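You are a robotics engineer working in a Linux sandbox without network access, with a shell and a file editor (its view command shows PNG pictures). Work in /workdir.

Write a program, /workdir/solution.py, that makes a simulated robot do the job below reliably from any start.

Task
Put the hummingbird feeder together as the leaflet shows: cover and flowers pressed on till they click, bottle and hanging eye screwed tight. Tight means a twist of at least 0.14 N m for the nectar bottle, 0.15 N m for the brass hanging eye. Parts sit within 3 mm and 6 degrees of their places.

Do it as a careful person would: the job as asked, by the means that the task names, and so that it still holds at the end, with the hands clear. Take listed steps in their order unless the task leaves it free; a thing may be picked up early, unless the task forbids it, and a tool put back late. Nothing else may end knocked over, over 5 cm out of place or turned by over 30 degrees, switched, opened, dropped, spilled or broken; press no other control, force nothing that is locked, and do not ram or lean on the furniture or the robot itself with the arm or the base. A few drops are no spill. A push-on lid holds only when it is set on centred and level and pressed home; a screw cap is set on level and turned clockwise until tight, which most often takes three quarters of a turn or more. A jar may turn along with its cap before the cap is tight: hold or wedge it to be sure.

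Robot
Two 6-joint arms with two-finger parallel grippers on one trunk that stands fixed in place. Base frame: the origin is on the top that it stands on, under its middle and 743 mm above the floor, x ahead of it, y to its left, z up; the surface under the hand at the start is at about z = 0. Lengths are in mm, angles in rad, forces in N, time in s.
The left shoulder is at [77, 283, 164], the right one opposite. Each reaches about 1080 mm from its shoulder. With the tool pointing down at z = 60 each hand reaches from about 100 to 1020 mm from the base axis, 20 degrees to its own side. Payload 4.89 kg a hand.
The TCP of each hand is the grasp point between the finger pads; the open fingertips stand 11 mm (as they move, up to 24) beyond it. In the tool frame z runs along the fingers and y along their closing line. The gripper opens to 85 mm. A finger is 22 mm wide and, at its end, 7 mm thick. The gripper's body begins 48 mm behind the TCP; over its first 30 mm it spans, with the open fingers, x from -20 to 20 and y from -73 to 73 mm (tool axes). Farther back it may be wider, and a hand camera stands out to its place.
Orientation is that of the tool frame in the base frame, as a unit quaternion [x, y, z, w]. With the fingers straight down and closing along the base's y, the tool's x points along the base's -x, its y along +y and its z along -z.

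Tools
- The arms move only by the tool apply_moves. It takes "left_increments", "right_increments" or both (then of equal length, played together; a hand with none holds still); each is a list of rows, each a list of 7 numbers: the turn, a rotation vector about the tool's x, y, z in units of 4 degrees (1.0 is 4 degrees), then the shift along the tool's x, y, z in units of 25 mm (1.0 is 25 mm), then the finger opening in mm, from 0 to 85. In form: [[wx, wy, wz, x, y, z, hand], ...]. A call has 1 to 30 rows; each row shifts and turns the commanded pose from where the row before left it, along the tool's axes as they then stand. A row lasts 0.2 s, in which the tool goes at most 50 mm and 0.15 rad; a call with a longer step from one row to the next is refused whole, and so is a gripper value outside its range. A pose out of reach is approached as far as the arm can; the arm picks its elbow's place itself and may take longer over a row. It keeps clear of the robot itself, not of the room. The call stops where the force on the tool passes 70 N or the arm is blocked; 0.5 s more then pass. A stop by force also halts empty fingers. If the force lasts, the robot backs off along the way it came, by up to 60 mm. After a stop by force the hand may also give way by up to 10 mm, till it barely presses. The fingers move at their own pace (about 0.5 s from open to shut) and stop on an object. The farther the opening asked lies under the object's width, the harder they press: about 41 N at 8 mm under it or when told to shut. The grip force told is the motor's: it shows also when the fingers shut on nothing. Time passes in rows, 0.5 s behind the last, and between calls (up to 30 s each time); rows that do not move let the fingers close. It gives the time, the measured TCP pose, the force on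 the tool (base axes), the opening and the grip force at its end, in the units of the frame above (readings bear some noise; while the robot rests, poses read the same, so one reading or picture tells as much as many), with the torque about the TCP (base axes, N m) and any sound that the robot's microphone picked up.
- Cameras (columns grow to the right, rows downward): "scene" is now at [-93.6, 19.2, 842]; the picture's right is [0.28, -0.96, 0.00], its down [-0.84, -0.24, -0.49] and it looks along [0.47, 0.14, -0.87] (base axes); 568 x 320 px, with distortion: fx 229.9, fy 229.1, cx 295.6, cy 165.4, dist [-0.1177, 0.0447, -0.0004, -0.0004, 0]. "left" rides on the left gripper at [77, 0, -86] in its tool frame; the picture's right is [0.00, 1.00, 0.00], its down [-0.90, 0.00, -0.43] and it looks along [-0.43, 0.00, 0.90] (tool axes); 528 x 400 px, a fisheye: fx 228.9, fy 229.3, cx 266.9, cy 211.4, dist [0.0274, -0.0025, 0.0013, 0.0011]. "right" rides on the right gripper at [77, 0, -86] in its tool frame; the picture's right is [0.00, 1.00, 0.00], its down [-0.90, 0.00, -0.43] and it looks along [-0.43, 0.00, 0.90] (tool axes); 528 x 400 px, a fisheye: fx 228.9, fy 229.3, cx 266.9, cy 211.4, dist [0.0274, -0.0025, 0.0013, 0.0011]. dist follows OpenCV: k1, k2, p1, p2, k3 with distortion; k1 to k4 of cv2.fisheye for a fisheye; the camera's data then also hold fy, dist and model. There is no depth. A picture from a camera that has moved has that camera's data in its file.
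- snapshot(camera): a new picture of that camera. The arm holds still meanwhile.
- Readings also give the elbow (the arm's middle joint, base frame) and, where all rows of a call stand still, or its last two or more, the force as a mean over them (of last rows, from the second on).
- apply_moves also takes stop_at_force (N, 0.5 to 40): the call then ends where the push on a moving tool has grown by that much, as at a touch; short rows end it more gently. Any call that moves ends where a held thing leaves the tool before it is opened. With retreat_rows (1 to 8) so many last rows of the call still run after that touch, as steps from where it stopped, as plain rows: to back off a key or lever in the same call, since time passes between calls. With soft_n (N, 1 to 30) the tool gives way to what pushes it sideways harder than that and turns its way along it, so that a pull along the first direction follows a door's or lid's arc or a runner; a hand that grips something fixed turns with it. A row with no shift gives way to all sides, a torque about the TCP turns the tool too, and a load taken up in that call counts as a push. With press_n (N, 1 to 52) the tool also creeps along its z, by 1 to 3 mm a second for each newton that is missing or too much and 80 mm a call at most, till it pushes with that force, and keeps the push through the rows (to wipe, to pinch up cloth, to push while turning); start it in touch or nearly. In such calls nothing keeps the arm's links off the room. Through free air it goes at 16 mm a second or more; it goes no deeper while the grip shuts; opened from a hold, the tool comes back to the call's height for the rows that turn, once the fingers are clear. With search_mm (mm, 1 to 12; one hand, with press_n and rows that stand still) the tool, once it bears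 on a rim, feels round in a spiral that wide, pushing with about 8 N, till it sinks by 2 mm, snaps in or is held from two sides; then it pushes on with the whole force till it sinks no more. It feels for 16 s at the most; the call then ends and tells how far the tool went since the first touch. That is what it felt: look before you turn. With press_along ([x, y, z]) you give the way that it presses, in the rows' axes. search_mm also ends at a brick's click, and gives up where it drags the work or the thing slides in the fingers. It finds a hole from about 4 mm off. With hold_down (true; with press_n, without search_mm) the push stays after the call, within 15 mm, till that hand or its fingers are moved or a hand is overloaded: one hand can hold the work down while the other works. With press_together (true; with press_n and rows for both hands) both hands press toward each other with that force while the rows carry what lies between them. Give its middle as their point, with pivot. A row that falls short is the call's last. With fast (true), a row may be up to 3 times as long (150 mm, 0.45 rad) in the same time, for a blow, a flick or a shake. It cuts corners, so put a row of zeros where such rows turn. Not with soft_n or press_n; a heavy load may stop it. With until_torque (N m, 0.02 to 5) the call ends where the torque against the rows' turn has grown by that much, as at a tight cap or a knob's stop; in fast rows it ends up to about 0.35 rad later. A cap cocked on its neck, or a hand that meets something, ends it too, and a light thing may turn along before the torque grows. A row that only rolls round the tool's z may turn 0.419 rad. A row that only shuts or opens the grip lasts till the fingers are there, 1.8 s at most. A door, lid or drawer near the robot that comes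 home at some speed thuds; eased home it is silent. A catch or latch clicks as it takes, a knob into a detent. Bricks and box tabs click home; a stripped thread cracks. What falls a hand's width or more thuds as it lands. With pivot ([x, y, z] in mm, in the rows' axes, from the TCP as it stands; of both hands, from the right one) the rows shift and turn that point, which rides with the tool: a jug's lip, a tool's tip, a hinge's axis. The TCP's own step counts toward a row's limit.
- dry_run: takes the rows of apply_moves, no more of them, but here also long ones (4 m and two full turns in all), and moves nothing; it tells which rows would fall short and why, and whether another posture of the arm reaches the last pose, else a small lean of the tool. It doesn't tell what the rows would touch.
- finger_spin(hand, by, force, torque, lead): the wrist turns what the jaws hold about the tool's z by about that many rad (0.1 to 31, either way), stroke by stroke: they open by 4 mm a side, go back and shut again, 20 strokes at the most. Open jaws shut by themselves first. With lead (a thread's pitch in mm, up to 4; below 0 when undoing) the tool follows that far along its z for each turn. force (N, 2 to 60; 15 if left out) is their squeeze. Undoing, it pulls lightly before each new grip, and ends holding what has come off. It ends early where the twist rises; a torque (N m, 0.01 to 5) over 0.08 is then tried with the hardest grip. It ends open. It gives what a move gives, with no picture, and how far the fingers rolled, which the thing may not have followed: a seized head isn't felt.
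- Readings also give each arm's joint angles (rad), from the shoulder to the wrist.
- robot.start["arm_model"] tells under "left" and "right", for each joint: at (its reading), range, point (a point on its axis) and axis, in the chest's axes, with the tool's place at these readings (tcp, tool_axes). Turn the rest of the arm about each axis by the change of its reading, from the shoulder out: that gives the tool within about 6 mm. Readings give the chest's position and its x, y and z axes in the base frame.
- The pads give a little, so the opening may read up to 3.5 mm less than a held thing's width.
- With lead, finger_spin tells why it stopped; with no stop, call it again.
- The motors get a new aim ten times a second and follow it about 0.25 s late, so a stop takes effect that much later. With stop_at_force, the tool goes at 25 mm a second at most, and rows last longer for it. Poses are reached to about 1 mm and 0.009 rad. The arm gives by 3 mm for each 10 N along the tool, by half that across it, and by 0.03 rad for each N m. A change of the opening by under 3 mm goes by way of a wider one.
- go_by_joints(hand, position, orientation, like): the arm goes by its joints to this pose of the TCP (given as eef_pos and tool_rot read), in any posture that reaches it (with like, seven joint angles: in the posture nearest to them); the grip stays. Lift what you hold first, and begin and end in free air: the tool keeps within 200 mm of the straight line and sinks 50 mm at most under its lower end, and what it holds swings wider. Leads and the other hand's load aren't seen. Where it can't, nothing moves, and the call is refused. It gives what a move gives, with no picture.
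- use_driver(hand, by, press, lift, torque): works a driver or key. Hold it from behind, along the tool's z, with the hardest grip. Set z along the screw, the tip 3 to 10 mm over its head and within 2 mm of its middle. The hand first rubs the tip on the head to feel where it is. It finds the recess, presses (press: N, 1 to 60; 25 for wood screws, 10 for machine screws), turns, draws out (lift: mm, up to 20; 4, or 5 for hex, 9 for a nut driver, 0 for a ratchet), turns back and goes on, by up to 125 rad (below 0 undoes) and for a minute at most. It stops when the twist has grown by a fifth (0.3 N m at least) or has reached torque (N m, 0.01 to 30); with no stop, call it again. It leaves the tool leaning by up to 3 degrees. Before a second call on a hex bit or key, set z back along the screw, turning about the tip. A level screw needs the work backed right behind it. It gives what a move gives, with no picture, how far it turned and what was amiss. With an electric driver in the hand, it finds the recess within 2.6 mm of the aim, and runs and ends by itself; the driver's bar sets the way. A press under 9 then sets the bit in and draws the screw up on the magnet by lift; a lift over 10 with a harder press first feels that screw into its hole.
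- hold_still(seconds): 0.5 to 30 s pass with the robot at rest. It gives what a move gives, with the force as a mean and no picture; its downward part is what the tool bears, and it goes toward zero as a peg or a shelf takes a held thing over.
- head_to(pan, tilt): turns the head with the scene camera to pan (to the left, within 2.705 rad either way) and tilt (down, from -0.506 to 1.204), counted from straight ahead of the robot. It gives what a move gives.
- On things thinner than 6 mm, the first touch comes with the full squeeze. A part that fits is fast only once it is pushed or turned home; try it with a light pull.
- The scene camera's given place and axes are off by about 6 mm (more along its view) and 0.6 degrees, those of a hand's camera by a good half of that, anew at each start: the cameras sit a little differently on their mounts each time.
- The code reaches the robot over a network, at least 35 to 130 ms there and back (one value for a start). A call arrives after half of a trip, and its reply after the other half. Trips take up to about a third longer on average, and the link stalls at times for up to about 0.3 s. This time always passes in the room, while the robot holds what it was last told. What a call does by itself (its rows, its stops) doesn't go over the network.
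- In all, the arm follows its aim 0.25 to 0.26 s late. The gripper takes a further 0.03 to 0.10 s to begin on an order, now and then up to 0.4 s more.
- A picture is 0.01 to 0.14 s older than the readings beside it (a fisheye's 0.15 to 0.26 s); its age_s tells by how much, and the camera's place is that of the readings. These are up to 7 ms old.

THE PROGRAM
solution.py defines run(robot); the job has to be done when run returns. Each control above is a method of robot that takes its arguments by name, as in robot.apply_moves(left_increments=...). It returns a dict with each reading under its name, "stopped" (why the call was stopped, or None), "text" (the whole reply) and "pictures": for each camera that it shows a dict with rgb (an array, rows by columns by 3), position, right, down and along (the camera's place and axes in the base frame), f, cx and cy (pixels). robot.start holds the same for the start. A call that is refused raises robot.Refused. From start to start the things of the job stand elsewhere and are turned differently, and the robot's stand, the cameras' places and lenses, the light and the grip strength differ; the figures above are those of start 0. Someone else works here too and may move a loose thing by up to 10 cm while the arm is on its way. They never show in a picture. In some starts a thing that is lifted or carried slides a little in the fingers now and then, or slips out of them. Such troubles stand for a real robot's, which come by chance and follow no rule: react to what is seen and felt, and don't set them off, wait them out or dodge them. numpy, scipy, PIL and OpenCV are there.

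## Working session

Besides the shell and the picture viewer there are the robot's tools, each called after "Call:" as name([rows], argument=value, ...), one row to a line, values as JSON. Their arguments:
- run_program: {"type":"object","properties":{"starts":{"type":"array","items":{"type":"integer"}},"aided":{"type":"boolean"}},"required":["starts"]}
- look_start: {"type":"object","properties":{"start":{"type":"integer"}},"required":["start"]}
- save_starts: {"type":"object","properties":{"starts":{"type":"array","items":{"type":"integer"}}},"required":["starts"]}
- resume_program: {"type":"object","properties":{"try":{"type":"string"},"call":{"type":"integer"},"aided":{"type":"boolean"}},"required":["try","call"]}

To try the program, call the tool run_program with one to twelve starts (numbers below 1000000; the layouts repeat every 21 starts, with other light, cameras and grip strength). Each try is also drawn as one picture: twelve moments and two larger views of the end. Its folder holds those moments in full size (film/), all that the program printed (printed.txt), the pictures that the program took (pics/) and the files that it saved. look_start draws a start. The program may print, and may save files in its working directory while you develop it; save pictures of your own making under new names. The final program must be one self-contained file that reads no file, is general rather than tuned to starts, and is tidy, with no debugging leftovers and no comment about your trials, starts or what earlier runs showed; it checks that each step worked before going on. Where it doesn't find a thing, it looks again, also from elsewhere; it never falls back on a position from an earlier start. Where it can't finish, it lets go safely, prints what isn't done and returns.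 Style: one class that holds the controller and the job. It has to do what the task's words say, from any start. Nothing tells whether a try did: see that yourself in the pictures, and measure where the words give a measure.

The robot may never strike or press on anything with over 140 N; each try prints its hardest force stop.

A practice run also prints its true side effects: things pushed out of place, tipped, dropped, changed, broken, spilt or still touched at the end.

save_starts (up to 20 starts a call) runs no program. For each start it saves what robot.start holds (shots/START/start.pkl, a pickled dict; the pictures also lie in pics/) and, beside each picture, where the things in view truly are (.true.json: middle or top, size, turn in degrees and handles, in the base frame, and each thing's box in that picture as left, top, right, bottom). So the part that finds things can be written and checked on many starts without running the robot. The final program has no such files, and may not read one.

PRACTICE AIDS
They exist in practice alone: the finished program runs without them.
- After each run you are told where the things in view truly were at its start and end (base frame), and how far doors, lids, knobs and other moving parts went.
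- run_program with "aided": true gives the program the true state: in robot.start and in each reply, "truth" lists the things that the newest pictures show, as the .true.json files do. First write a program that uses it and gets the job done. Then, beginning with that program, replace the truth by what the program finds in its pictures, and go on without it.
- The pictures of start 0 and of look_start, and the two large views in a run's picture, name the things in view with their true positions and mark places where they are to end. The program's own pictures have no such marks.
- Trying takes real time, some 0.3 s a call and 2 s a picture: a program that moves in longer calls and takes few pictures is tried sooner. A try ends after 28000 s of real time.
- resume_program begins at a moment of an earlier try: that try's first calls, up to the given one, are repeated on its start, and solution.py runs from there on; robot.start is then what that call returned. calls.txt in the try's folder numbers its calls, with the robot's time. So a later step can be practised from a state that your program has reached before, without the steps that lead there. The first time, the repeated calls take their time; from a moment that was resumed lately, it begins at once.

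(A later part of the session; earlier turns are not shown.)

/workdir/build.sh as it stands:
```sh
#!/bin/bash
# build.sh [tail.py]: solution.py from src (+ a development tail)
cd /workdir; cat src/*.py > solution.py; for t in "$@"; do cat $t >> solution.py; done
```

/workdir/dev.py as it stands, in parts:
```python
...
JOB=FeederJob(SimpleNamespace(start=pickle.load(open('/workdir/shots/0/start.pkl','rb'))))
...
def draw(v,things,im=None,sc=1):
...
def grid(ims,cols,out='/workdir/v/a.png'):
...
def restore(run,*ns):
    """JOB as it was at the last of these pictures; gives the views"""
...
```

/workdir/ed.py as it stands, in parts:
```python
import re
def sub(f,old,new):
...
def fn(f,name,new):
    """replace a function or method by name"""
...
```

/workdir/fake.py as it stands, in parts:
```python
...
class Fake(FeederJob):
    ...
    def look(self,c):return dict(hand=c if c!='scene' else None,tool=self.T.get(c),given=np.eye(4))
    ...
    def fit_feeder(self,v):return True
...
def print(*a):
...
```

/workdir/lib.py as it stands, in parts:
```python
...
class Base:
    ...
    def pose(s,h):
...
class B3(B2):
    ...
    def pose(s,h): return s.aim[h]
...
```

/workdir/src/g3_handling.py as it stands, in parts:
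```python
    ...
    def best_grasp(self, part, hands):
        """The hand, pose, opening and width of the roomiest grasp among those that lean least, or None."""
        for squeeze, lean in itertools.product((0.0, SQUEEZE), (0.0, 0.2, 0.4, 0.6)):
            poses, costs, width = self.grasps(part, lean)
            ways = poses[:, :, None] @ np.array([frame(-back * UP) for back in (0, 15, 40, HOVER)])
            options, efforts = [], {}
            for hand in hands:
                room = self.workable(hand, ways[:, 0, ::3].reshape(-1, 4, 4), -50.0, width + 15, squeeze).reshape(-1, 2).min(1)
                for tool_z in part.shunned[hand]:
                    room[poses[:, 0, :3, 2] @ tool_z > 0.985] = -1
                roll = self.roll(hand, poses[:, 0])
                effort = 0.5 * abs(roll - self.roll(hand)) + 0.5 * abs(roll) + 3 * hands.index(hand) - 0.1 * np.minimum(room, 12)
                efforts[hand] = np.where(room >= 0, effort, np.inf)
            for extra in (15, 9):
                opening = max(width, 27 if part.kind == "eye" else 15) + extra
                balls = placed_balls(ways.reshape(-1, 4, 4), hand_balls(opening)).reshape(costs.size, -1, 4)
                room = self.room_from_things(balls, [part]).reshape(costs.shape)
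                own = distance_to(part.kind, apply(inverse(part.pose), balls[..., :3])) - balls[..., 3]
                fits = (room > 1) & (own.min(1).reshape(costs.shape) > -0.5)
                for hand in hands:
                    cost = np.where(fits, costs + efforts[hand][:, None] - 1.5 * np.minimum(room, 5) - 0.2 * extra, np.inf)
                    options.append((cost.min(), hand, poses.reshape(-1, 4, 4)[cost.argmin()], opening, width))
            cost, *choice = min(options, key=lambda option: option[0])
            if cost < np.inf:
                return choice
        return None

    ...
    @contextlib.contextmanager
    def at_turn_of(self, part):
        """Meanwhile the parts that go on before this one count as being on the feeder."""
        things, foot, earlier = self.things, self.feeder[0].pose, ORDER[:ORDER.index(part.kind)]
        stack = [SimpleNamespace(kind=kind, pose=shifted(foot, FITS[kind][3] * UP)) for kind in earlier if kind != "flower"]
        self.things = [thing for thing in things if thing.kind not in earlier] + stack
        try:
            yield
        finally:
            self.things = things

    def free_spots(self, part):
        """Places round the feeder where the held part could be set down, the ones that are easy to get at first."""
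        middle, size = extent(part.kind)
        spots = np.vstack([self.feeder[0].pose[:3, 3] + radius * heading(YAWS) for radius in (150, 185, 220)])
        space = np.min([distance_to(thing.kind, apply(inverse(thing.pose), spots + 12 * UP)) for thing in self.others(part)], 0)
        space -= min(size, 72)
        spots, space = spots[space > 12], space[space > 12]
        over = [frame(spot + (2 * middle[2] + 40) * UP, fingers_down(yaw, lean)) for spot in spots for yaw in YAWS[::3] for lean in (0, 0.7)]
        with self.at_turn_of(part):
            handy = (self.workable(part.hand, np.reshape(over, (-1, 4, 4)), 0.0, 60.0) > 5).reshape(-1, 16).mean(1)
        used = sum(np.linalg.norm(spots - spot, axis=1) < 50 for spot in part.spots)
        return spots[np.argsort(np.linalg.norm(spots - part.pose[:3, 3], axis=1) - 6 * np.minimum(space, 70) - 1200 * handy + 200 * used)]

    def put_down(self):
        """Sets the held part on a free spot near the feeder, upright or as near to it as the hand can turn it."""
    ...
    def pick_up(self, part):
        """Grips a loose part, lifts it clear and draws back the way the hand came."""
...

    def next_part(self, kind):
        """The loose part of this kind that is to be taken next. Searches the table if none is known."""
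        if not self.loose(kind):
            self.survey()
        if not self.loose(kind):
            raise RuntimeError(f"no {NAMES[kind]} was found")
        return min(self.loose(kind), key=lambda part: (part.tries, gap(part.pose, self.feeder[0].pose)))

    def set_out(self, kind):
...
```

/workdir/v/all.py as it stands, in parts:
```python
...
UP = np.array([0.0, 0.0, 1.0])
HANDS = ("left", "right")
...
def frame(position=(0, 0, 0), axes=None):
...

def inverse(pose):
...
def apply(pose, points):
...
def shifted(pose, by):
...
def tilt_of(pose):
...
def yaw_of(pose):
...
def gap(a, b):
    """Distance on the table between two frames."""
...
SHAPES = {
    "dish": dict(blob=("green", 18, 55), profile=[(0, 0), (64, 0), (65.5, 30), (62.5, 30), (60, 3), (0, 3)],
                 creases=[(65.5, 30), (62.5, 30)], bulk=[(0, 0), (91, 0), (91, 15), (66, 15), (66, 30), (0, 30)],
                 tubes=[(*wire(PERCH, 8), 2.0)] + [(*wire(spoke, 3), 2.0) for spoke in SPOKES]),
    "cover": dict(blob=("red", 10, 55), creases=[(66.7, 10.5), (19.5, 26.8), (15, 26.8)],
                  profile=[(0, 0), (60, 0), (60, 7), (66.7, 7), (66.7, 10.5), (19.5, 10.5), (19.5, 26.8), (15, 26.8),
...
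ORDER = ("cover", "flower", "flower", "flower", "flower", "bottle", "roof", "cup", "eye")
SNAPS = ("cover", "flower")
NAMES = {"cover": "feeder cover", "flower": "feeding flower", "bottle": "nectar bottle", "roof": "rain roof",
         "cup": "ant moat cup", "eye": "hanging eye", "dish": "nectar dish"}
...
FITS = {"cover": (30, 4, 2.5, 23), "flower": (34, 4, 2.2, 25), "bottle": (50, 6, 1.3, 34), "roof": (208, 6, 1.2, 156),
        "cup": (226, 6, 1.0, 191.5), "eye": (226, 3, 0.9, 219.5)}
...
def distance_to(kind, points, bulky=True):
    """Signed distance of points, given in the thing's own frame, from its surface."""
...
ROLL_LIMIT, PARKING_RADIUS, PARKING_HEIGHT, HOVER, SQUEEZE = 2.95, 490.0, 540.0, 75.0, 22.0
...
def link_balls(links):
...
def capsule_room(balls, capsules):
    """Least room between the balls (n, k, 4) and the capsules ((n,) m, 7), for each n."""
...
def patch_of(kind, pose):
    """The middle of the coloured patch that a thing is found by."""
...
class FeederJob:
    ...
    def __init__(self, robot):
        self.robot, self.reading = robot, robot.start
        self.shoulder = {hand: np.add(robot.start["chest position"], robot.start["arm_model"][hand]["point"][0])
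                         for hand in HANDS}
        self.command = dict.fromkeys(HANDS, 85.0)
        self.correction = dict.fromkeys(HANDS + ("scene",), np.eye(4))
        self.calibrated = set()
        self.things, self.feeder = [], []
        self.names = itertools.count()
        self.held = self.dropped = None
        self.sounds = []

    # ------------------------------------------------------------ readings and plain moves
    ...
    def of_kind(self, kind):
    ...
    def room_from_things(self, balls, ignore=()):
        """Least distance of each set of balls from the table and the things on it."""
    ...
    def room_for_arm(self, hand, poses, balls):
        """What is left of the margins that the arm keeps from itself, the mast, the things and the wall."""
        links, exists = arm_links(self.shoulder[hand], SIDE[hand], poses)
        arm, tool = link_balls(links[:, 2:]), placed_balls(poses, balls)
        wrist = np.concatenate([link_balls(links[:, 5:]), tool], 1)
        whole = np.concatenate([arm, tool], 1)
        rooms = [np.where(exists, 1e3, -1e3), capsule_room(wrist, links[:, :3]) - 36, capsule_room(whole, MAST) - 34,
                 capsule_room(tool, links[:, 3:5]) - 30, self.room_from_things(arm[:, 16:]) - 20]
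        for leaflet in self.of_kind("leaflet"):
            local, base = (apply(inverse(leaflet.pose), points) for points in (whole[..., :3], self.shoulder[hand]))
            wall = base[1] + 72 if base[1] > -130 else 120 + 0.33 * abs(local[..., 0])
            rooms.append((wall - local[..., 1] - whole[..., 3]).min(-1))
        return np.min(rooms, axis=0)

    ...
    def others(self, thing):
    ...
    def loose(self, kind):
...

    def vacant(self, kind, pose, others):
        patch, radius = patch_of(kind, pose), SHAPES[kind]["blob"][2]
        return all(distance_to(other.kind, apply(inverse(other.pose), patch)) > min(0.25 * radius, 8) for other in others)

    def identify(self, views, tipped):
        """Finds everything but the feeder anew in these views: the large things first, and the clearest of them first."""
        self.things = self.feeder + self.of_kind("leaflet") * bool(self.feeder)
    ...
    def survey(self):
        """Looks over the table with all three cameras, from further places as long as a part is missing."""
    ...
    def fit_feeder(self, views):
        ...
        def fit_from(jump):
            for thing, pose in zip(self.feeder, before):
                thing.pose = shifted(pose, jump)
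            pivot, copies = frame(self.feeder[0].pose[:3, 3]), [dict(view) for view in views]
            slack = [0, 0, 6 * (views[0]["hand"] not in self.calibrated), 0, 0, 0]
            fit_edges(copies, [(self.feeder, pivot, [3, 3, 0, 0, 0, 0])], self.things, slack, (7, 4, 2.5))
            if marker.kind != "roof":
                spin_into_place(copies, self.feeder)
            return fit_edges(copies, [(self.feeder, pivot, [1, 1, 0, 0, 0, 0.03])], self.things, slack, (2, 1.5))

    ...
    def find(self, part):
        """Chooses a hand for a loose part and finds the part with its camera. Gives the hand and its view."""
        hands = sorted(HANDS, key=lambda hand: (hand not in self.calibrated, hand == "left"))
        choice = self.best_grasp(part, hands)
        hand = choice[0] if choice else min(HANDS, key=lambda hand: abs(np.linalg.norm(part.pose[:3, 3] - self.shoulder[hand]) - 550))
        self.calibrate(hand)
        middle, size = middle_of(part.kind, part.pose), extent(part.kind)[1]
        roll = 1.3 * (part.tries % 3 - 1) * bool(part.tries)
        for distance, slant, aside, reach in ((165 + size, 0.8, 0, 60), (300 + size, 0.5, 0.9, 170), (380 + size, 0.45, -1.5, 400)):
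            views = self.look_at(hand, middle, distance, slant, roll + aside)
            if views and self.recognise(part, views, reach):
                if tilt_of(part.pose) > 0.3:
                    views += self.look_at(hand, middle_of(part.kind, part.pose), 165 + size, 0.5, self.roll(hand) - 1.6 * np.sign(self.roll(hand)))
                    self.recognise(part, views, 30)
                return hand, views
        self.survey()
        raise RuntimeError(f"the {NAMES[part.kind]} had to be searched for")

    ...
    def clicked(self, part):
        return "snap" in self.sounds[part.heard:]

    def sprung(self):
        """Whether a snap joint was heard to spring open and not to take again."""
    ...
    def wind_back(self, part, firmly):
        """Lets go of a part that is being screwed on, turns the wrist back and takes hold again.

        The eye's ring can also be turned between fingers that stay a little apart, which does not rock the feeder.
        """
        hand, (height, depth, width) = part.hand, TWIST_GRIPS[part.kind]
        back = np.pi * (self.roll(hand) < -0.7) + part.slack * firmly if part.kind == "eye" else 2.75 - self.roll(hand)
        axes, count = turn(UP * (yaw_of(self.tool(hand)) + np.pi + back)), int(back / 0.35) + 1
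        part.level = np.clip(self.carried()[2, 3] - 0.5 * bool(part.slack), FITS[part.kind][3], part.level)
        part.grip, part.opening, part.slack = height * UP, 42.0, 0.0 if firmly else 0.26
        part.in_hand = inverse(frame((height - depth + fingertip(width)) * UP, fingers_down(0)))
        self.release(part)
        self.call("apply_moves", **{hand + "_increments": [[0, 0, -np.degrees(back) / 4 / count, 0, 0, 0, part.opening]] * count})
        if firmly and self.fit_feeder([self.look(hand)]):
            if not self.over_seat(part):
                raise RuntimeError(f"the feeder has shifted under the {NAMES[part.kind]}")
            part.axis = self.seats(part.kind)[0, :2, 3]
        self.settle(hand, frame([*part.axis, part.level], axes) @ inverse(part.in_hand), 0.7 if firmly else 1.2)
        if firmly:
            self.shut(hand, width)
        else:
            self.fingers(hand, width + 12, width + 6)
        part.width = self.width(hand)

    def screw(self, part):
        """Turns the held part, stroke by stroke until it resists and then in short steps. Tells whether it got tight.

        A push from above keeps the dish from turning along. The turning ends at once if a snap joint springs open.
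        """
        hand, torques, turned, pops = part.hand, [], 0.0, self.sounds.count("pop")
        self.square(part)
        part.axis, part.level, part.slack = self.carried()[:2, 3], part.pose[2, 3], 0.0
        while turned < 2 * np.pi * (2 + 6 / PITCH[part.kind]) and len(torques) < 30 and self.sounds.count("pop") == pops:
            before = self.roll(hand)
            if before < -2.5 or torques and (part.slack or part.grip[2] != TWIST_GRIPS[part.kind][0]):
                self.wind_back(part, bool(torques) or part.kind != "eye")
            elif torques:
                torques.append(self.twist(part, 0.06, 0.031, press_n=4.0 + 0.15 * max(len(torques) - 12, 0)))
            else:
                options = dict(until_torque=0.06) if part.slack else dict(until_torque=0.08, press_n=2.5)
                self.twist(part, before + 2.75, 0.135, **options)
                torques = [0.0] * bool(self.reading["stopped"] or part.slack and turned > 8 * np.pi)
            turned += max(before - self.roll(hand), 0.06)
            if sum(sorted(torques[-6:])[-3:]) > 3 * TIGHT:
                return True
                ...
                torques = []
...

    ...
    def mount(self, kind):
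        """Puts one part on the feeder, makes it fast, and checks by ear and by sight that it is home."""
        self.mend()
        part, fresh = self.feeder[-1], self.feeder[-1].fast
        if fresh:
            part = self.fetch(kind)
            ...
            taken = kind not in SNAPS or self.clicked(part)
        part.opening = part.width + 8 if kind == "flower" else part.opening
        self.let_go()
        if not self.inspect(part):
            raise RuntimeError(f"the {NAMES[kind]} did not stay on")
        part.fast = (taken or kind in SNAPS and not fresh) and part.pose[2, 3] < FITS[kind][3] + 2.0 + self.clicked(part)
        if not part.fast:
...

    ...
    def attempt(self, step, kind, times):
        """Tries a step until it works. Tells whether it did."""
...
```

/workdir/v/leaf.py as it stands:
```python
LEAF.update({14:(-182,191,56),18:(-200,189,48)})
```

```bash
cd /workdir && cat dev.py fake.py x2.py x8.py sm.sh t34.py
```

```text
import pickle,json,glob,os,sys,time
open('/workdir/v/all.py','w').write(''.join(open(f).read() for f in sorted(glob.glob('/workdir/src/*.py'))));exec(compile(open('/workdir/v/all.py').read(),'/workdir/v/all.py','exec'))
np.set_printoptions(precision=2,suppress=True,linewidth=170)
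HEIGHT=dict(dish=30,cover=27,flower=21,bottle=192,roof=35,cup=28,eye=45,block=20,leaflet=265)
def truth_things(ts):
    out=[]
    for t in ts:
        k=t['name'].split()[-1]
        c=np.array(t['centre'],float)
        z=c[2]-HEIGHT[k]/2
        out.append(dict(kind=k,pose=frame([c[0],c[1],0 if abs(z)<.8 else z],turn(UP*np.radians(t['yaw']))),tilt=t['tilt'],centre=c))
    return out
JOB=FeederJob(SimpleNamespace(start=pickle.load(open('/workdir/shots/0/start.pkl','rb'))))
def view_from(pic,last,hand,corr=np.eye(4)):
    JOB.reading=last;JOB.correction[hand]=corr;return JOB.view_of(hand,pic)
def draw(v,things,im=None,sc=1):
    im=cv2.resize(bgr(v),None,fx=sc,fy=sc,interpolation=cv2.INTER_CUBIC) if im is None else im
    for k,p in things:
        if k=='leaflet':P=wire(np.array([[-210,-96,0],[210,-96,0],[210,44,265],[-210,44,265],[-210,-96,0.]]),10)[0]
        elif k=='block':P=solids(k)[0][1]
        else:
            P=edges_of(k,apply(inverse(p),v['pose'][:3,3]))[0];P=P[~hidden(apply(p,P),v['pose'][:3,3],[SimpleNamespace(kind=k,pose=p)])]
        for q in (project(v,apply(p,P))+.5)*sc-.5:
            if abs(q).max()<1e4:cv2.circle(im,tuple(np.round(q).astype(int)),0 if sc<3 else 1,(255,255,0),-1)
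    return im
def load(f,corr=np.eye(4)):
    d=pickle.load(open(f,'rb'));p=d['pic']
    hand=min(HANDS,key=lambda h:np.linalg.norm(np.subtract(d['last'][h+'_eef_pos'],p['position']))) if len(p['dist'])==4 else 'scene'
    v=view_from(p,d['last'],hand,corr);v['truth']=truth_things(d['truth'] or []);v['file']=f
    return v
def start_views(s):
    st=pickle.load(open(f'/workdir/shots/{s}/start.pkl','rb'));th={}
    for c in ['scene','left','right']:
        for t in json.load(open(f'/workdir/shots/{s}/pics/000_{c}.true.json'))['things']: th[(t['name'],tuple(t['centre']))]=t
    return [view_from(st['pictures'][c],st,c) for c in ['scene','left','right']],truth_things(th.values())
def bgr(v): return np.clip(v['rgb'][:,:,::-1],0,255).astype(np.uint8)
def grid(ims,cols,out='/workdir/v/a.png'):
    h=max(i.shape[0] for i in ims);w=max(i.shape[1] for i in ims);rows=(len(ims)+cols-1)//cols
    M=np.zeros((h*rows,w*cols,3),np.uint8)
    for k,i in enumerate(ims):
        r,c=divmod(k,cols);M[r*h:r*h+i.shape[0],c*w:c*w+i.shape[1]]=i
    cv2.imwrite(out,M)
def restore(run,*ns):
    """JOB as it was at the last of these pictures; gives the views"""
    d0=glob.glob(f'/workdir/runs/{run}*')[0] if not os.path.isdir(run) else run;V=[]
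    for n in ns:
        d=pickle.load(open(f'{d0}/{n:03d}.pkl','rb'));JOB.things=[];JOB.feeder=[];JOB.held=None
        for k,p,f,h in d['things']:
            JOB.add(k,p);t=JOB.things[-1]
            if f:JOB.feeder.append(t)
            if h:JOB.held=t;t.in_hand=d['in_hand'];t.hand=d['hand'];t.width=d['last'][d['hand']+'_opening'];t.grip=GRIPS[k][0][0]*UP
        JOB.feeder.sort(key=lambda t:(('dish',)+ORDER).index(t.kind))
        v=view_from(d['pic'],d['last'],d['hand'],d['corr']);v['truth']=truth_things(d['truth']);V.append(v)
    return V
def nearest(kind,xy): return min(JOB.of_kind(kind),key=lambda t:np.linalg.norm(t.pose[:2,3]-xy))
def crop(v,things,at,half=100,sc=4):
    c=(project(v,np.array(at,float))*sc).astype(int);im=cv2.copyMakeBorder(draw(v,things,sc=sc),half,half,half,half,0)
    return im[c[1]:c[1]+2*half,c[0]:c[0]+2*half]
# kinematic stand-in: planning only.  fake.py starts...
exec(open('/workdir/dev.py').read())
import traceback
LEAF={5:(621,471,-92),13:(630,440,-92),14:(-140,170,45),15:(-199,92,54),18:(-150,120,45)}
exec(open('/workdir/v/leaf.py').read()) if os.path.exists('/workdir/v/leaf.py') else 0
def layout(s):
    th={}
    for ss in (s%21,s%21+21):
      for f in glob.glob(f'/workdir/shots/{ss}/pics/*.true.json'):
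        for t in json.load(open(f))['things']: th[(t['name'],tuple(np.round(np.array(t['centre'][:2])/12)))]=t
    out=[]
    for t in truth_things(th.values()):
        if t['tilt']>10:
            tl=min(SHAPES[t['kind']]['tipped'],key=lambda a:abs(a-np.radians(t['tilt'])));t['pose']=resting(t['kind'],t['centre'],tl,yaw_of(t['pose'])+1.7)
        if all(gap(p,t['pose'])>9 or k!=t['kind'] for k,p in out):out.append((t['kind'],t['pose']))
    if s%21==4 and 'block' not in dict(out):out.append(('block',frame([205,-165,0],turn(UP*-np.pi/2))))
    if 'leaflet' not in dict(out):x,y,a=LEAF[s%21];out.append(('leaflet',frame([x,y,0],turn(UP*np.radians(a)))))
    return out
class R:
    class Refused(Exception):pass
    def dry_run(self,**k):return {'text':'ok'}
class Fake(FeederJob):
    def __init__(self,s):
        r=R();r.start=pickle.load(open(f'/workdir/shots/{s%21}/start.pkl','rb'));super().__init__(r)
        self.T={h:FeederJob.tool(self,h) for h in HANDS};self.W=dict.fromkeys(HANDS,85.);self.L=layout(s);self.t=0;self.out=[];self.reading={'stopped':None};self.minroom=99;self.rng=np.random.default_rng(s);self.intrude=s>=42
    def tool(self,h):return self.T[h]
    def width(self,h):return self.W[h]
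    def call(self,c,**k):self.t+=1
    def play(self,h,poses,**o):
        self.T[h]=poses[-1];self.t+=.2*len(poses)+.6*(1+len(poses)//30);return False
    def fingers(self,h,*o):self.W[h]=self.command[h]=o[-1];self.t+=1
    def shut(self,h,w):self.W[h]=w;self.command[h]=0;self.t+=2
    def look(self,c):return dict(hand=c if c!='scene' else None,tool=self.T.get(c),given=np.eye(4))
    def identify(self,views,tipped):
        if not self.things:
            for k,p in self.L:self.add(k,p)
    def shows(self,*a):return 1
    def refine(self,*a):return 1
    def recognise(self,*a):return True
    def fit_feeder(self,v):return True
    def fit_held(self,v):return True
    def calibrate(self,hand):
        if hand in self.calibrated:return
        side,height=np.sign(self.roll(hand)) or 1.0,min(self.feeder_top()/2,60)
        for distance, slant, roll in ((200, 0.45, 2.4), (270, 0.75, 0.8), (200, 0.45, -0.8), (230, 0.6, -2.4)):self.view_feeder(hand,height,distance+2*(height-15),slant,side*roll)
        self.calibrated.add(hand)
    def grip(self,part,hand,grasp,*a):
        super().grip(part,hand,grasp,*a);l=np.degrees(np.pi-tilt_of(grasp));self.out.append(part.kind[:2]+hand[0].upper()+(f'{l:.0f}' if l>1 else ''))
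    def lower(self,pose,force,step):
        return super().lower(shifted(pose,5*UP),force,step)
    def put_down(self):
        p=self.held;super().put_down();tl=tilt_of(p.pose)
        if tl>.3:p.pose=resting(p.kind,patch_of(p.kind,p.pose),min(SHAPES[p.kind]['tipped'],key=lambda a:abs(a-tl)),np.arctan2(p.pose[1,2],p.pose[0,2]))
        self.out.append(f'>({p.pose[0,3]:.0f},{p.pose[1,3]:.0f})')
    def feel_in(self,part,seat):self.T[part.hand]=seat@inverse(part.in_hand);self.carried();self.t+=12;return True
    def press(self,part):self.sounds+=['snap']*(part.kind in SNAPS)
    def screw(self,part):
        h=part.hand;rolls=np.linspace(-2.8,2.8,12);height,depth,width=TWIST_GRIPS[part.kind]
        pos=part.pose[:3,3]+(height-depth+fingertip(width))*UP
        P=poses_with_roll(self.shoulder[h],SIDE[h],np.tile(pos,(12,1)),np.tile(-UP,(12,1)),rolls)
        part.in_hand=inverse(P[0])@part.pose;self.T[h]=P[0]
        r=min(self.room_for_arm(h,P,hand_balls(42)).min(),self.room_from_other(h,P,self.T[OTHER[h]]).min())
        if r<0:self.out.append(f'!SCREWROOM{r:.0f}')
        self.t+=50 if part.kind=='bottle' else 100;return True
    def inspect(self,part):
        self.feeder.append(part);part.pose=min(self.seats(part.kind),key=lambda q:gap(q,part.pose)) if part.kind=='cover' else part.pose
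        self.view_feeder(part.hand,middle_of(part.kind,part.pose)[2],170+extent(part.kind)[1],0.8,self.roll(part.hand)/2);return True
    def poke(self,hand,spots):
        self.pk=None;super().poke(hand,spots);self.out.append(f'P{hand[0]}{len(spots)}:{self.pk}')
    def move(self,hand,pose,step=20.,**o):
        if step==.6:self.pk=round(np.degrees(np.pi-tilt_of(pose)));self.need-=1;self.sounds+=['snap']*(self.need<=0)
        return super().move(hand,pose,step,**o)
    def mend(self):
        if os.environ.get('POP') and self.feeder[-1].kind in('eye',):self.sounds.append('pop');self.need=int(os.environ['POP'])
        super().mend()
    def mount(self,kind):
        if self.intrude and self.rng.random()<.35:
            t=self.loose(kind)[0] if self.rng.random()<.8 or len(self.feeder)>1 else self.feeder[0]
            for _ in range(50):
                q=shifted(t.pose,heading(self.rng.uniform(0,7))*self.rng.uniform(40,100));r=np.max(np.array(SHAPES[t.kind].get('bulk',SHAPES[t.kind]['profile']))[:,0])
                if min(distance_to(o.kind,apply(inverse(o.pose),q[:3,3]+12*UP)) for o in self.others(t))>r+8 and np.hypot(*q[:2,3])>r+55 and min(np.hypot(*(q[:3,3]-self.shoulder[h])[:2]) for h in HANDS)>r+85:
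                    t.pose=q;self.out.append(f'~{t.kind[:2]}({q[0,3]:.0f},{q[1,3]:.0f})');break
        super().mount(kind)
_print=print
def print(*a):
    if 'put together' not in a[0]:J.out.append('['+a[0].replace('Trying again: ','')+']')
    if time.time()-t0>200:raise TimeoutError
if __name__=='__main__':
  for s in map(int,sys.argv[1:]):
    J=Fake(s);t0=time.time()
    try:J.run()
    except TimeoutError:J.out.append('TIMEOUT')
    except Exception:J.out.append(traceback.format_exc()[-600:])
    _print(s,f't{J.t:.0f} cpu{time.time()-t0:.0f}',' '.join(J.out),flush=True)


import pickle,time,traceback
np.set_printoptions(precision=1,suppress=True,linewidth=200)
SAVE=True;CAP=1500;MAXTROUBLE=7
def f1(v): return '('+' '.join(f'{x:.1f}' for x in np.ravel(v))+')'
class Stop(Exception):pass
LOG=open('log.txt','w');_print=print;TROUBLE=[]
def print(*a):
    _print(*a);_print(*a,file=LOG,flush=True);TROUBLE.append(a)
    if len(TROUBLE)>MAXTROUBLE:raise Stop()
class Dev(FeederJob):
    n=0;truth=[];calls=0;t0=time.time()
    def log(self,*a): _print(f"{self.reading['t']:.0f}s r{time.time()-self.t0:.0f} c{self.calls} p{self.n}",*a,file=LOG,flush=True)
    def call(self,control,**kw):
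        self.calls+=1
        if self.reading['t']>CAP or time.time()-self.t0>2300:raise Stop()
        super().call(control,**kw)
        h=re.findall(r"heard: (.*)", self.reading["text"])
        if h:self.log('HEARD',h)
        for l in self.reading['text'].split('\n'):
            if re.search('leant|short|slid|touch|brush',l) and 'as much as' not in l:self.log('NOTE',l[:160])
        if self.reading['stopped'] and 'as much as' not in self.reading['stopped'] and 'until_torque' not in kw:self.log('STOP',self.reading['stopped'][:150])
    def look(self,c):
        self.calls+=1
        r=self.robot.snapshot(camera=c);self.n+=1;self.truth=r.get('truth') or []
        v=self.view_of(c,r['pictures'][c]);v['n']=self.n
        if SAVE:pickle.dump({'pic':r['pictures'][c],'last':{k:v for k,v in self.reading.items() if k!='pictures'},'truth':self.truth,'corr':self.correction[c],'hand':c,'corrs':dict(self.correction),'cal':set(self.calibrated),
          'things':[(t.kind,t.pose,t in self.feeder,t is self.held) for t in self.things],'in_hand':self.held.in_hand if self.held else None},open(f'{self.n:03d}.pkl','wb'))
        return v
    def err(self,t):
        T=[x for x in self.truth if x['name'].endswith(t.kind)]
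        if not T:return ''
        m=t.pose[:3,3] if t.kind=='leaflet' else middle_of(t.kind,t.pose);x=min(T,key=lambda x:np.linalg.norm(m-x['centre']))
        return f"err{f1(m-x['centre'])} t{x['tilt']}"+(f" dyaw{np.degrees(wrap(yaw_of(t.pose)-np.radians(x['yaw']),np.pi/2)):.0f}" if t.kind in('cover','dish','eye') else '')
    def survey(self):
        super().survey();self.log('SURVEY',self.missing(),' '.join(f"{t.kind[:3]}({t.pose[0,3]:.0f},{t.pose[1,3]:.0f}"+(f" y{np.degrees(yaw_of(t.pose)):.0f})" if t.kind=='leaflet' else ')') for t in self.things))
    def recognise(self,part,views,reach=150.):
        b=part.pose;r=super().recognise(part,views,reach)
        self.log(' rec',part.kind,len(views),r,f1(part.pose[:3,3]),f'tilt{np.degrees(tilt_of(part.pose)):.0f} moved{gap(b,part.pose):.1f}',self.err(part));return r
    def fit_feeder(self,views):
        b=self.feeder[0].pose;r=super().fit_feeder(views)
        self.log(' feeder',r,f1(self.feeder[0].pose[:2,3]),f'moved{gap(b,self.feeder[0].pose):.1f}',self.err(self.feeder[:2][-1]),*[f'rod{f1(apply(t.pose,192*UP)[:2])}' for t in self.feeder if t.kind=='bottle']);return r
    def in_reach(self,hand,poses):
        self.calls+=1;r=self.robot.dry_run(**self.rows(hand,self.tool(hand),poses))['text']
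        if 'fall short' in r:self.log('DRY',r[:250])
        return 'fall short' not in r
    def calibrate(self,hand):
        if hand not in self.calibrated:
            super().calibrate(hand);C=self.correction[hand];self.log('CAL',hand,f1(C[:3,3]),f1(np.degrees(turn_vector(C[:3,:3]))*10),self.err(self.feeder[0]))
    def grip(self,part,hand,grasp,opening,width):
        self.grips=getattr(self,'grips',0)+1
        if self.grips>24:raise Stop()
        super().grip(part,hand,grasp,opening,width)
        self.log('GRIP',part.kind,hand,f'w{self.width(hand)} lean{np.degrees(np.pi-tilt_of(grasp)):.0f} roll{self.roll(hand):.1f}',f1(apply(part.in_hand,part.grip)))
    def fit_held(self,view):
        p=self.held;b=p.in_hand;r=super().fit_held(view)
        self.log(' held',p.kind,'shift',f1(apply(p.in_hand,p.grip)-apply(b,p.grip)),'deg',f1(np.degrees(turn_vector(p.in_hand[:3,:3]@b[:3,:3].T))),self.err(p));return r
    def lower(self,pose,force,step):
        r=super().lower(pose,force,step);h=self.held.hand
        self.log('  low',f'f{force}',f1(r[:3,3]),'stop' if self.reading['stopped'] else '',f1(self.reading[h+'_wrist_force']));return r
    def feel_in(self,part,seat):
        self.log('FEEL',part.kind,f1(seat[:3,3]));return super().feel_in(part,seat)
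    def twist(self,part,angle,step,**kw):
        r=super().twist(part,angle,step,**kw)
        self.log('  tw',f'{angle:.2f} roll{self.roll(part.hand):.2f} T{r:.2f}',f1(part.pose[:3,3]),f1(self.reading[part.hand+'_wrist_force']),'stop' if self.reading['stopped'] else '');return r
    def wind_back(self,part,firmly):
        super().wind_back(part,firmly);self.log('  wb',f'w{part.width} roll{self.roll(part.hand):.2f}',f1(self.carried()[:3,3]),f1(self.reading[part.hand+'_wrist_force']),f"T{self.reading[part.hand+'_ft_torque'][2]:.2f}")
    def poke(self,hand,spots):
        super().poke(hand,spots);self.log('NOTE poke',hand,len(spots),self.sprung())
    def put_down(self):
        p=self.held;super().put_down();self.log('PUT',p.kind,f1(p.pose[:3,3]),f'tilt{np.degrees(tilt_of(p.pose)):.0f}')
    def inspect(self,part):
        r=super().inspect(part);self.log('INSPECT',part.kind,r,f'{part.pose[2,3]-FITS[part.kind][3]:.1f}',self.err(part),[(x['name'].split()[-1],x['yaw']) for x in self.truth if x['name'].split()[-1] in('dish','cover')]);return r
def run(robot):
    try:Dev(robot).run()
    except Stop:_print('capped')
    except Exception:_print(traceback.format_exc()[-1500:])
class Dev(Dev):
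    def screw(self,part):
        r=super().screw(part);h=part.hand
        if r and part.kind=='eye' and self.feeder[0].pose[0,3]>290 and 'pop' not in self.sounds:
            self.log('NOTE provoke')
            for k in range(4):
                if 'pop' in self.sounds:break
                t=self.tool(h);self.play(h,[t@frame([0,.5*j*(-1)**k,0]) for j in (0,0,0,0,0,0,0,0,1,2,3,3,2,1,0)],press_n=9.+3*k)
        return r
#!/bin/bash
# sm.sh NNN: compact summary of the dev logs of a run_program call
for d in /workdir/runs/$1*; do echo "== $d"; python3 - $d <<'P'
import sys,re
out=[];taps=0;T=[]
for l in open(sys.argv[1]+'/log.txt'):
    l=l.rstrip();m=re.match(r'(\d+)s r\d+ c\d+ p(\d+) +(.*)',l)
    if not m:out.append('  !! '+l);continue
    t,p,s=m.groups();w=s.split()
    if w[0]=='low':taps+=1
    elif w[0]=='tw' and w[1]=='0.06':T.append(w[3][2:]+'/'+re.findall(r'([-\d.]+)\)',s)[-1])
    elif w[0]=='GRIP':out.append(f'{t}s p{p} {w[1]} {w[2][0]} {w[3]} {w[4]}');taps=0
    elif w[0]=='held':out[-1]+=' held'+re.sub(r'held \w+ shift ','',s).replace(' deg ','')
    elif w[0]=='PUT':out[-1]+=' '+s
    elif w[0]=='HEARD':out[-1]+=' '+w[1]
    elif w[0]=='INSPECT':out[-1]+=f' lows{taps} {" ".join(T)} -> {w[2]} {w[3]} @{t}';T=[]
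    elif w[0] in('NOTE','STOP','DRY'):out.append(f'  {t}s p{p} '+s[:130])
    elif w[0]=='SURVEY':out.append(f'{t}s p{p} '+s[:s.index(']')+1])
    elif w[0]=='CAL':out.append(f'{t}s p{p} '+s)
    elif w[0] in('rec','feeder'):
        mv=float(re.search(r'moved([\d.]+)',s).group(1));e=re.search(r'err\((.*?)\)',s)
        if mv>15 or 'False' in s or (e and max(abs(float(x)) for x in e.group(1).split()[:2])>3.5):out.append(f'  {t}s p{p} '+s[:110])
print('\n'.join(out))
P
done
exec(open('/workdir/dev.py').read())
for n in (40,41,42):
    V=restore('runs/036_start60',n);r=JOB.reading
    print(n,r['left_eef_pos'],r['left_joint angles'] if 'left_joint angles' in r else [k for k in r if 'joint' in k],r['left_elbow'],r['right_eef_pos'],r['right_elbow'])
    L=arm_links(JOB.shoulder['left'],1.,JOB.tool('left')[None])[0];b=link_balls(L)[0]
    lf=JOB.of_kind('leaflet')[0];print(lf.pose[:3,3],np.degrees(yaw_of(lf.pose)))
    d=distance_to('leaflet',apply(inverse(lf.pose),b[:,:3]))-b[:,3];print(d.reshape(-1,8).min(1)[:5],L[0,:3])
```

```bash
cd /workdir && cp -r src v/src_036 && cat > v/p1.py <<'EOF'
exec(open('/workdir/ed.py').read())
# 1 look at every regrip
sub('g4_job','        if firmly and self.fit_feeder([self.look(hand)]):\n','        if self.fit_feeder([self.look(hand)]):\n')
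# 2, 7 pops
sub('g1_motion','        self.sounds = []\n','        self.sounds, self.mended = [], 0\n')
sub('g4_job','''        hand, torques, turned, pops = part.hand, [], 0.0, self.sounds.count("pop")
''','''        hand, torques, turned = part.hand, [], 0.0
''')
sub('g4_job','and len(torques) < 30 and self.sounds.count("pop") == pops:','and len(torques) < 30 and self.sounds.count("pop") == self.mended:')
fn('g4_job','mend','''
    def mend(self, anyway=False):
        """Presses home again what has sprung open since the last time."""
        for hand in ("right", "left"):
            if self.sprung() and (anyway or self.sounds.count("pop") > self.mended):
                self.attempt(self.snap_back, hand, 2)
        self.mended = self.sounds.count("pop")
''')
sub('g4_job','''        self.mend()
        if self.sprung():
            raise''','''        self.mend(anyway=True)
        if self.sprung():
            raise''')
# 3 yaw under the roof
sub('g2_seeing','            if marker.kind != "roof":\n','            if marker.kind != "roof" or gap(views[0]["pose"], marker.pose) > 110:\n')
# 4 mounted flowers are not loose ones
fn('g2_seeing','vacant','''
    def vacant(self, kind, pose, others):
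        patch, radius = patch_of(kind, pose), SHAPES[kind]["blob"][2]
        return all(distance_to(other.kind, apply(inverse(other.pose), patch)) > min(0.25 * radius, 8)
                   and (other.kind != kind or gap(frame(patch), frame(patch_of(kind, other.pose))) > 1.5 * radius) for other in others)
''')
sub('g3_handling','((165 + size, 0.8, 0, 60), ','((165 + size, 0.8, 0, 130), ')
# 8 shoulder
sub('g1_motion','''                 capsule_room(tool, links[:, 3:5]) - 30, self.room_from_things(arm[:, 16:]) - 20]''',
'''                 capsule_room(tool, links[:, 3:5]) - 30, self.room_from_things(arm[:, 16:]) - 20,
                 self.room_from_things(link_balls(links[:, 1:3])) + 8]''')
EOF
python3 v/p1.py && sed -i 's/def mend(self):/def mend(self,anyway=False):/; s/super().mend()/super().mend(anyway)/' fake.py && nproc && export OMP_NUM_THREADS=1 && (seq 0 20 | xargs -P $(nproc) -n 1 timeout 400 python3 fake.py | sort -n)
```

```text
2
0 t620 cpu21 coR flR flR flR flL boR roR11 cuR eyR
1 t648 cpu16 coR flR flR44 >(403,139) flR flR flR boR roL cuR11 eyL
2 t642 cpu15 coR flR flR flR flR cuR23 >(302,365) boR roL cuR eyR
3 t613 cpu12 coR flR flR flR flR11 boR roL cuR eyR
4 t754 cpu23 coR flR34 >(107,166) flR flR43 >(441,-25) flR44 >(423,35) flR flL flR23 >(451,-22) flR boR roR11 cuR eyR
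5 t710 cpu25 coR flR flR flR flR cuR23 >(267,377) eyR23 >(458,47) boR roL cuR eyR
6 t616 cpu14 coR flR flR flR flR boR roL11 cuR11 eyR
7 t729 cpu30 coR flR flL32 >(437,4) flR flR25 >(497,25) flR flR cuR23 >(93,192) boR roL cuR eyL
8 t619 cpu24 coR flR flR flR flL boR roL cuR eyR
9 t699 cpu22 coR flR flR flR flL25 >(481,-7) flR cuR23 >(481,-7) boR roL cuR eyR
10 t626 cpu14 coR11 flR flR flR flR boR roL cuR11 eyR
11 t634 cpu15 coR flR flR flR flR cuR34 >(337,304) boR roL cuR eyR
12 t623 cpu13 coR flR flR flR flR boR roL cuL eyR
13 t648 cpu15 coR flR flR flR flR cuR34 >(522,41) boR roL cuR eyL
14 t625 cpu14 coR flR flR11 flR flR cuR23 >(363,-70) eyR34 >(196,-92) boR roR cuR eyR
15 t604 cpu14 coR flR flR flR flR eyR34 >(370,-161) boR roR cuR eyR
16 t666 cpu16 coR flR flR flR flL32 >(450,106) flR boR roL11 cuR eyR
17 t641 cpu23 coR flR flR flR flR boR roL11 cuR eyL
18 t578 cpu11 coR flR flR flR flR boR roR cuR eyR
19 t647 cpu16 coR flR flR flR flR cuR34 >(97,170) boR roL cuR eyL
20 t625 cpu14 coR flR flR flR flR boR roL cuR eyR
```

```bash
cd /workdir && ./sm.sh 036_start43 && cat > t35.py <<'EOF'
exec(open('/workdir/dev.py').read())
V=restore('runs/036_start43',37,38)
for t in JOB.things:print(t.kind,t in JOB.feeder,t.pose[:3,3],round(np.degrees(tilt_of(t.pose))),round(np.degrees(yaw_of(t.pose))),t.pose[:3,2])
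print([(t['kind'],t['centre'],t['tilt']) for t in V[-1]['truth']])
grid([draw(v,[(t.kind,t.pose) for t in JOB.things],sc=2) for v in V],2)
EOF
python3 t35.py
```

```text
== /workdir/runs/036_start43
94s p14 CAL right (-0.8 -1.2 -4.3) (-0.8 2.2 0.4) err(-0.3 0.5 -0.0) t0 dyaw-1
94s p14 SURVEY []
124s p16 cover r w38.0 lean0 held(0.6 0.3 0.2)(-0.4 -0.3 0.1) err(0.1 0.6 -0.7) t0 dyaw-1 ['snap'] lows2  -> True 0.0 @146
163s p20 flower r w27.1 lean0 held(0.2 0.4 0.5)(-0.0 -0.1 0.0) err(-0.4 1.1 -0.3) t1 ['snap'] lows2  -> True 1.1 @185
  !! Trying again: no room to grip the feeding flower
214s p26 flower r w27.1 lean0 held(-1.0 0.5 1.1)(0.0 -0.1 -0.0) err(-0.1 1.5 -1.4) t0 ['snap'] lows2  -> True 0.8 @236
257s p30 flower r w26.8 lean0 held(0.0 0.2 -0.1)(-0.0 -0.0 0.0) err(-0.3 0.4 -0.7) t1 ['snap'] lows3  -> True 0.4 @284
  294s p33 feeder True (215.3 143.6) moved2.5 err(-1.7 3.6 -0.6) t0 dyaw0
  307s p36 feeder True (212.5 140.6) moved3.7 err(-4.5 0.6 -0.6) t0 dyaw0
307s p36 CAL left (1.3 -3.2 -6.2) (-2.2 -1.7 2.0) err(-0.7 0.8 -0.0) t0 dyaw0
  !! Trying again: no room to grip the feeding flower
  !! Trying again: no room to grip the feeding flower
  !! Trying again: no room to grip the feeding flower
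  !! Trying again: no room to grip the feeding flower
  !! Trying again: no room to grip the feeding flower
  !! Trying again: no room to grip the feeding flower
  !! Trying again: no room to grip the feeding flower
dish True [215.31 140.82  -0.  ] 0 89 [-0. -0.  1.]
leaflet False [637.02 444.8    0.  ] 0 -110 [0. 0. 1.]
block False [297.4  -70.06  -0.  ] 0 97 [ 0. -0.  1.]
cover True [215.31 140.82  23.  ] 0 89 [-0. -0.  1.]
roof False [309.44 609.71  -0.  ] 0 90 [0. 0. 1.]
cup False [214.5  276.77   0.  ] 0 90 [0. 0. 1.]
bottle False [460.65 -41.19   0.  ] 0 90 [0. 0. 1.]
flower True [214.49  94.83  25.  ] 0 104 [-0. -0.  1.]
flower True [261.31 139.99  25.  ] 0 104 [-0. -0.  1.]
flower True [216.14 186.81  25.  ] 0 104 [-0. -0.  1.]
eye False [449.31 459.16   0.  ] 0 84 [0. 0. 1.]
flower False [364.56  -2.75  12.32] 87 77 [ 0.97 -0.22  0.05]
[('dish', array([216., 140.,  15.]), 0), ('roof', array([308., 609.,  18.]), 0), ('cup', array([212., 277.,  14.]), 0), ('cover', array([217., 140.,  37.]), 0), ('flower', array([217., 186.,  36.]), 0), ('flower', array([263., 140.,  36.]), 0), ('flower', array([216.,  94.,  36.]), 0), ('flower', array([376.,  -5.,  12.]), 86), ('bottle', array([459., -40.,  96.]), 0), ('eye', array([447., 461.,  23.]), 0), ('block', array([297., -69.,  10.]), 0)]
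```

View /workdir/v/a.png

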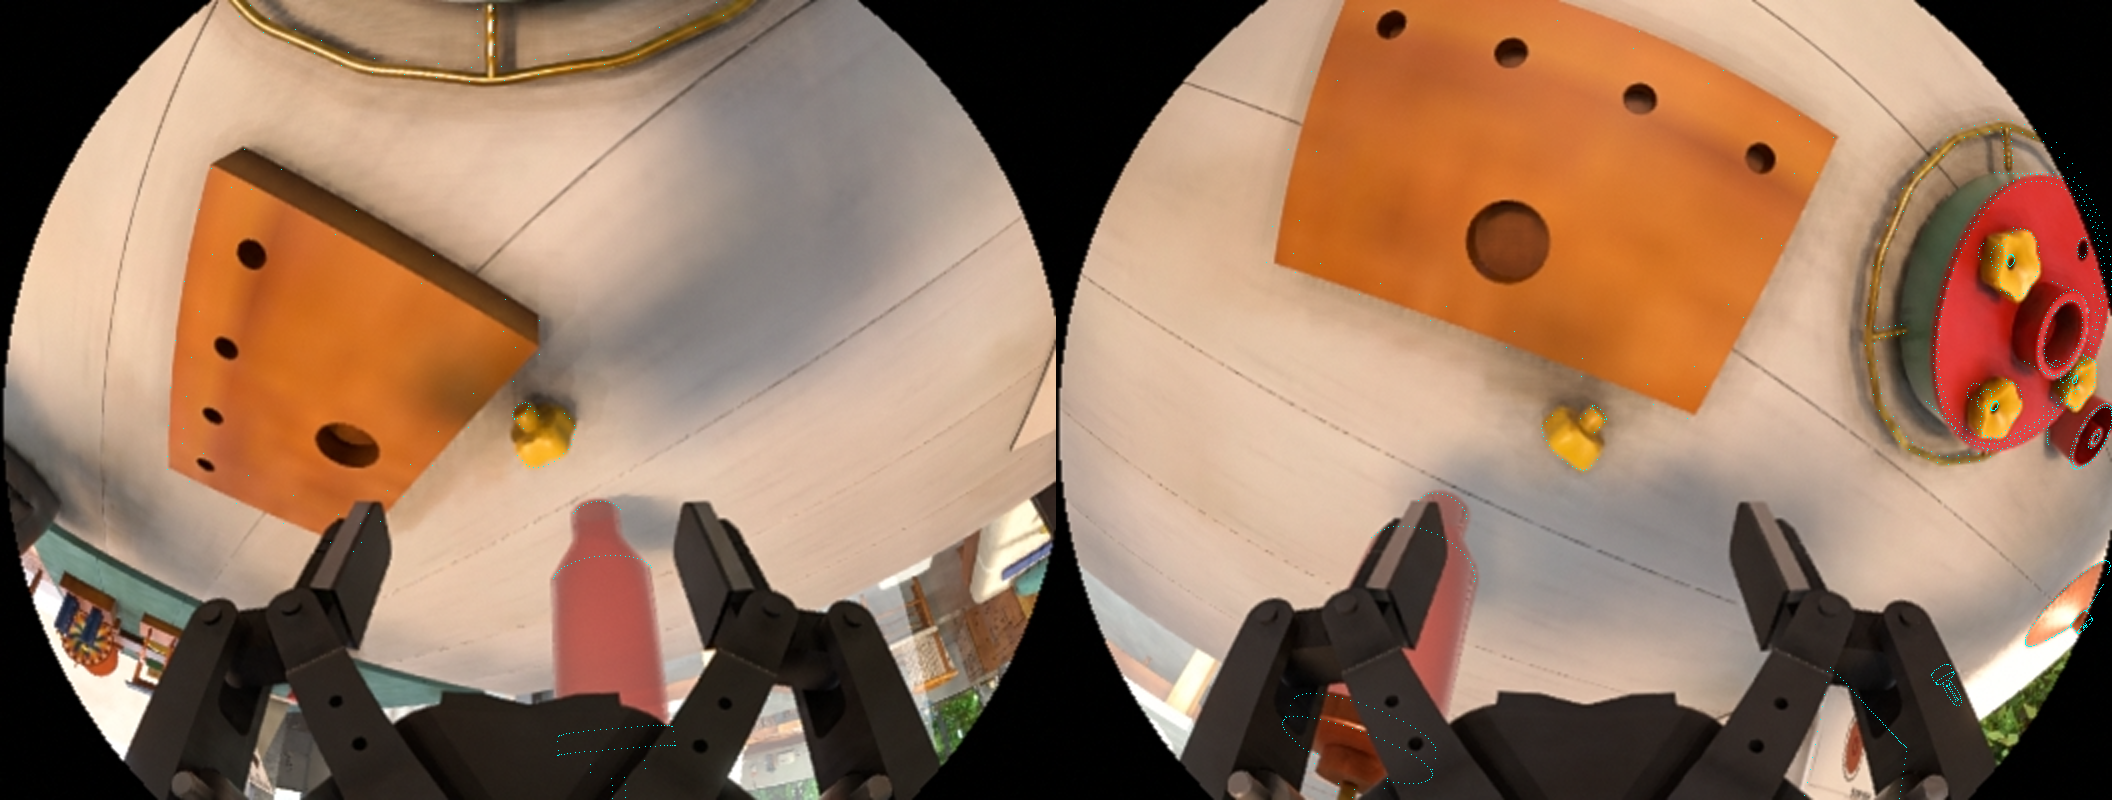

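```bash
cd /workdir && cat > v/p2.py <<'EOF'
exec(open('/workdir/ed.py').read())
sub('g3_handling','for squeeze, lean in itertools.product((0.0, SQUEEZE), (0.0, 0.2, 0.4, 0.6)):','for squeeze, lean in [*itertools.product((0.0, SQUEEZE), (0.0, 0.2, 0.4, 0.6)), (SQUEEZE, 0.8), (SQUEEZE, 1.0)]:')
sub('g3_handling','''    def next_part(self, kind):
        """The loose part of this kind that is to be taken next. Searches the table if none is known."""
        if not self.loose(kind):
            self.survey()
        if not self.loose(kind):
            raise RuntimeError(f"no {NAMES[kind]} was found")
        return min(self.loose(kind), key=lambda part: (part.tries, gap(part.pose, self.feeder[0].pose)))
''','''    def make_room(self, part):
        """Moves away a loose part that keeps the hands from this one."""
        neighbours = [other for other in self.others(part) if other.kind in ORDER and other not in self.feeder]
        for other in sorted(neighbours, key=lambda other: gap(other.pose, part.pose))[:3]:
            with self.supposing(self.others(other)):
                freed = self.best_grasp(part, HANDS)
            if freed and self.best_grasp(other, HANDS):
                self.pick_up(other)
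                return self.put_down()

    def next_part(self, kind):
        """The loose part of this kind that is to be taken next. Searches the table if none is known."""
        if not self.loose(kind):
            self.survey()
        if not self.loose(kind):
            raise RuntimeError(f"no {NAMES[kind]} was found")
        part = min(self.loose(kind), key=lambda part: (part.tries, gap(part.pose, self.feeder[0].pose)))
        if part.tries and not self.best_grasp(part, HANDS):
            self.make_room(part)
        return part
''')
sub('g3_handling','''    def at_turn_of(self, part):
        """Meanwhile the parts that go on before this one count as being on the feeder."""
        things, foot, earlier = self.things, self.feeder[0].pose, ORDER[:ORDER.index(part.kind)]
        stack = [SimpleNamespace(kind=kind, pose=shifted(foot, FITS[kind][3] * UP)) for kind in earlier if kind != "flower"]
        self.things = [thing for thing in things if thing.kind not in earlier] + stack
        try:
            yield
        finally:
            self.things = things
''','''    def supposing(self, things):
        """Meanwhile plans are made as if these were the things on the table."""
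        things, self.things = self.things, things
        try:
            yield
        finally:
            self.things = things

    def at_turn_of(self, part):
        """The things as they will be when the parts that go on before this one are on the feeder."""
        foot, earlier = self.feeder[0].pose, ORDER[:ORDER.index(part.kind)]
        stack = [SimpleNamespace(kind=kind, pose=shifted(foot, FITS[kind][3] * UP)) for kind in earlier if kind != "flower"]
        return [thing for thing in self.things if thing.kind not in earlier] + stack
''')
s=open('/workdir/src/g3_handling.py').read().replace('with self.at_turn_of(part):','with self.supposing(self.at_turn_of(part)):');open('/workdir/src/g3_handling.py','w').write(s)
sub('g4_job','''        part.opening = part.width + 8 if kind == "flower" else part.opening
''','''        leeway = 2.0 if not self.clicked(part) else 5.0 if part.pose[2, 3] < FITS[kind][3] + 2.5 else 3.0
        part.opening = part.width + 8 if kind == "flower" else part.opening
''')
sub('g4_job','< FITS[kind][3] + 2.0 + self.clicked(part)','< FITS[kind][3] + leeway')
EOF
python3 v/p2.py && cat >> t35.py <<'EOF'
JOB.command=dict(left=85,right=85)
f=JOB.loose('flower')[0]
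c=JOB.best_grasp(f,('right','left'));print(c and (c[0],np.degrees(np.pi-tilt_of(c[1])),c[1][:3,3],c[2:]))
with JOB.supposing(JOB.others(JOB.of_kind('bottle')[0])):
    c=JOB.best_grasp(f,('right','left'));print(c and (c[0],np.degrees(np.pi-tilt_of(c[1])),c[1][:3,3],c[2:]))
EOF
python3 t35.py | tail -2
```

```text
('right', np.float64(2.2918311805225318), array([374.53,  -5.01,  31.88]), [42, 27])
('right', np.float64(43.54479242994286), array([391.91,  -8.94,  26.83]), [42, 27])
```

```bash
cd /workdir && python3 - <<'EOF'
exec(open('/workdir/ed.py').read())
sub('g4_job','return "snap" in self.sounds[part.heard:]','return part.kind in SNAPS and "snap" in self.sounds[part.heard:]')
EOF
sed -i 's/self.t0>2300/self.t0>3600/' x2.py; export OMP_NUM_THREADS=1; (echo 43 46 51 60 56 | xargs -n1 | POP=1 xargs -P 2 -n 1 timeout 400 python3 fake.py); ./build.sh x2.py x8.py; rm -f log.txt
```

```text
43 t678 cpu17 coR ~fl(514,213) flR ~fl(417,212) flR flR44 >(403,139) flR ~fl(146,-125) flR ~bo(525,-69) boR roL cuR11 eyL Pr4:54
46 t778 cpu22 coR ~fl(170,-346) flR34 >(107,166) flR flR43 >(441,-25) flR44 >(423,35) flR flL flR23 >(451,-22) flR boR ~ro(239,416) roR11 ~cu(282,357) cuR eyR Pr4:54
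60 t635 cpu12 ~co(97,-147) coR flR flR flR flR boR ~ro(-41,-146) roR cuR ~ey(169,200) eyR11 >(395,-127) eyR Pr4:54
51 t723 cpu23 coR ~fl(457,292) flR ~fl(483,232) flR flR flL25 >(481,-7) flR cuR23 >(481,-7) boR ~ro(188,674) roL ~cu(552,17) cuR eyR Pr4:54
56 t651 cpu16 coR ~fl(315,437) flR flR11 flR ~fl(266,359) flR cuR23 >(363,-70) eyR34 >(196,-92) ~bo(513,115) boR ~ro(-90,-176) roR cuR eyR Pr4:54
```

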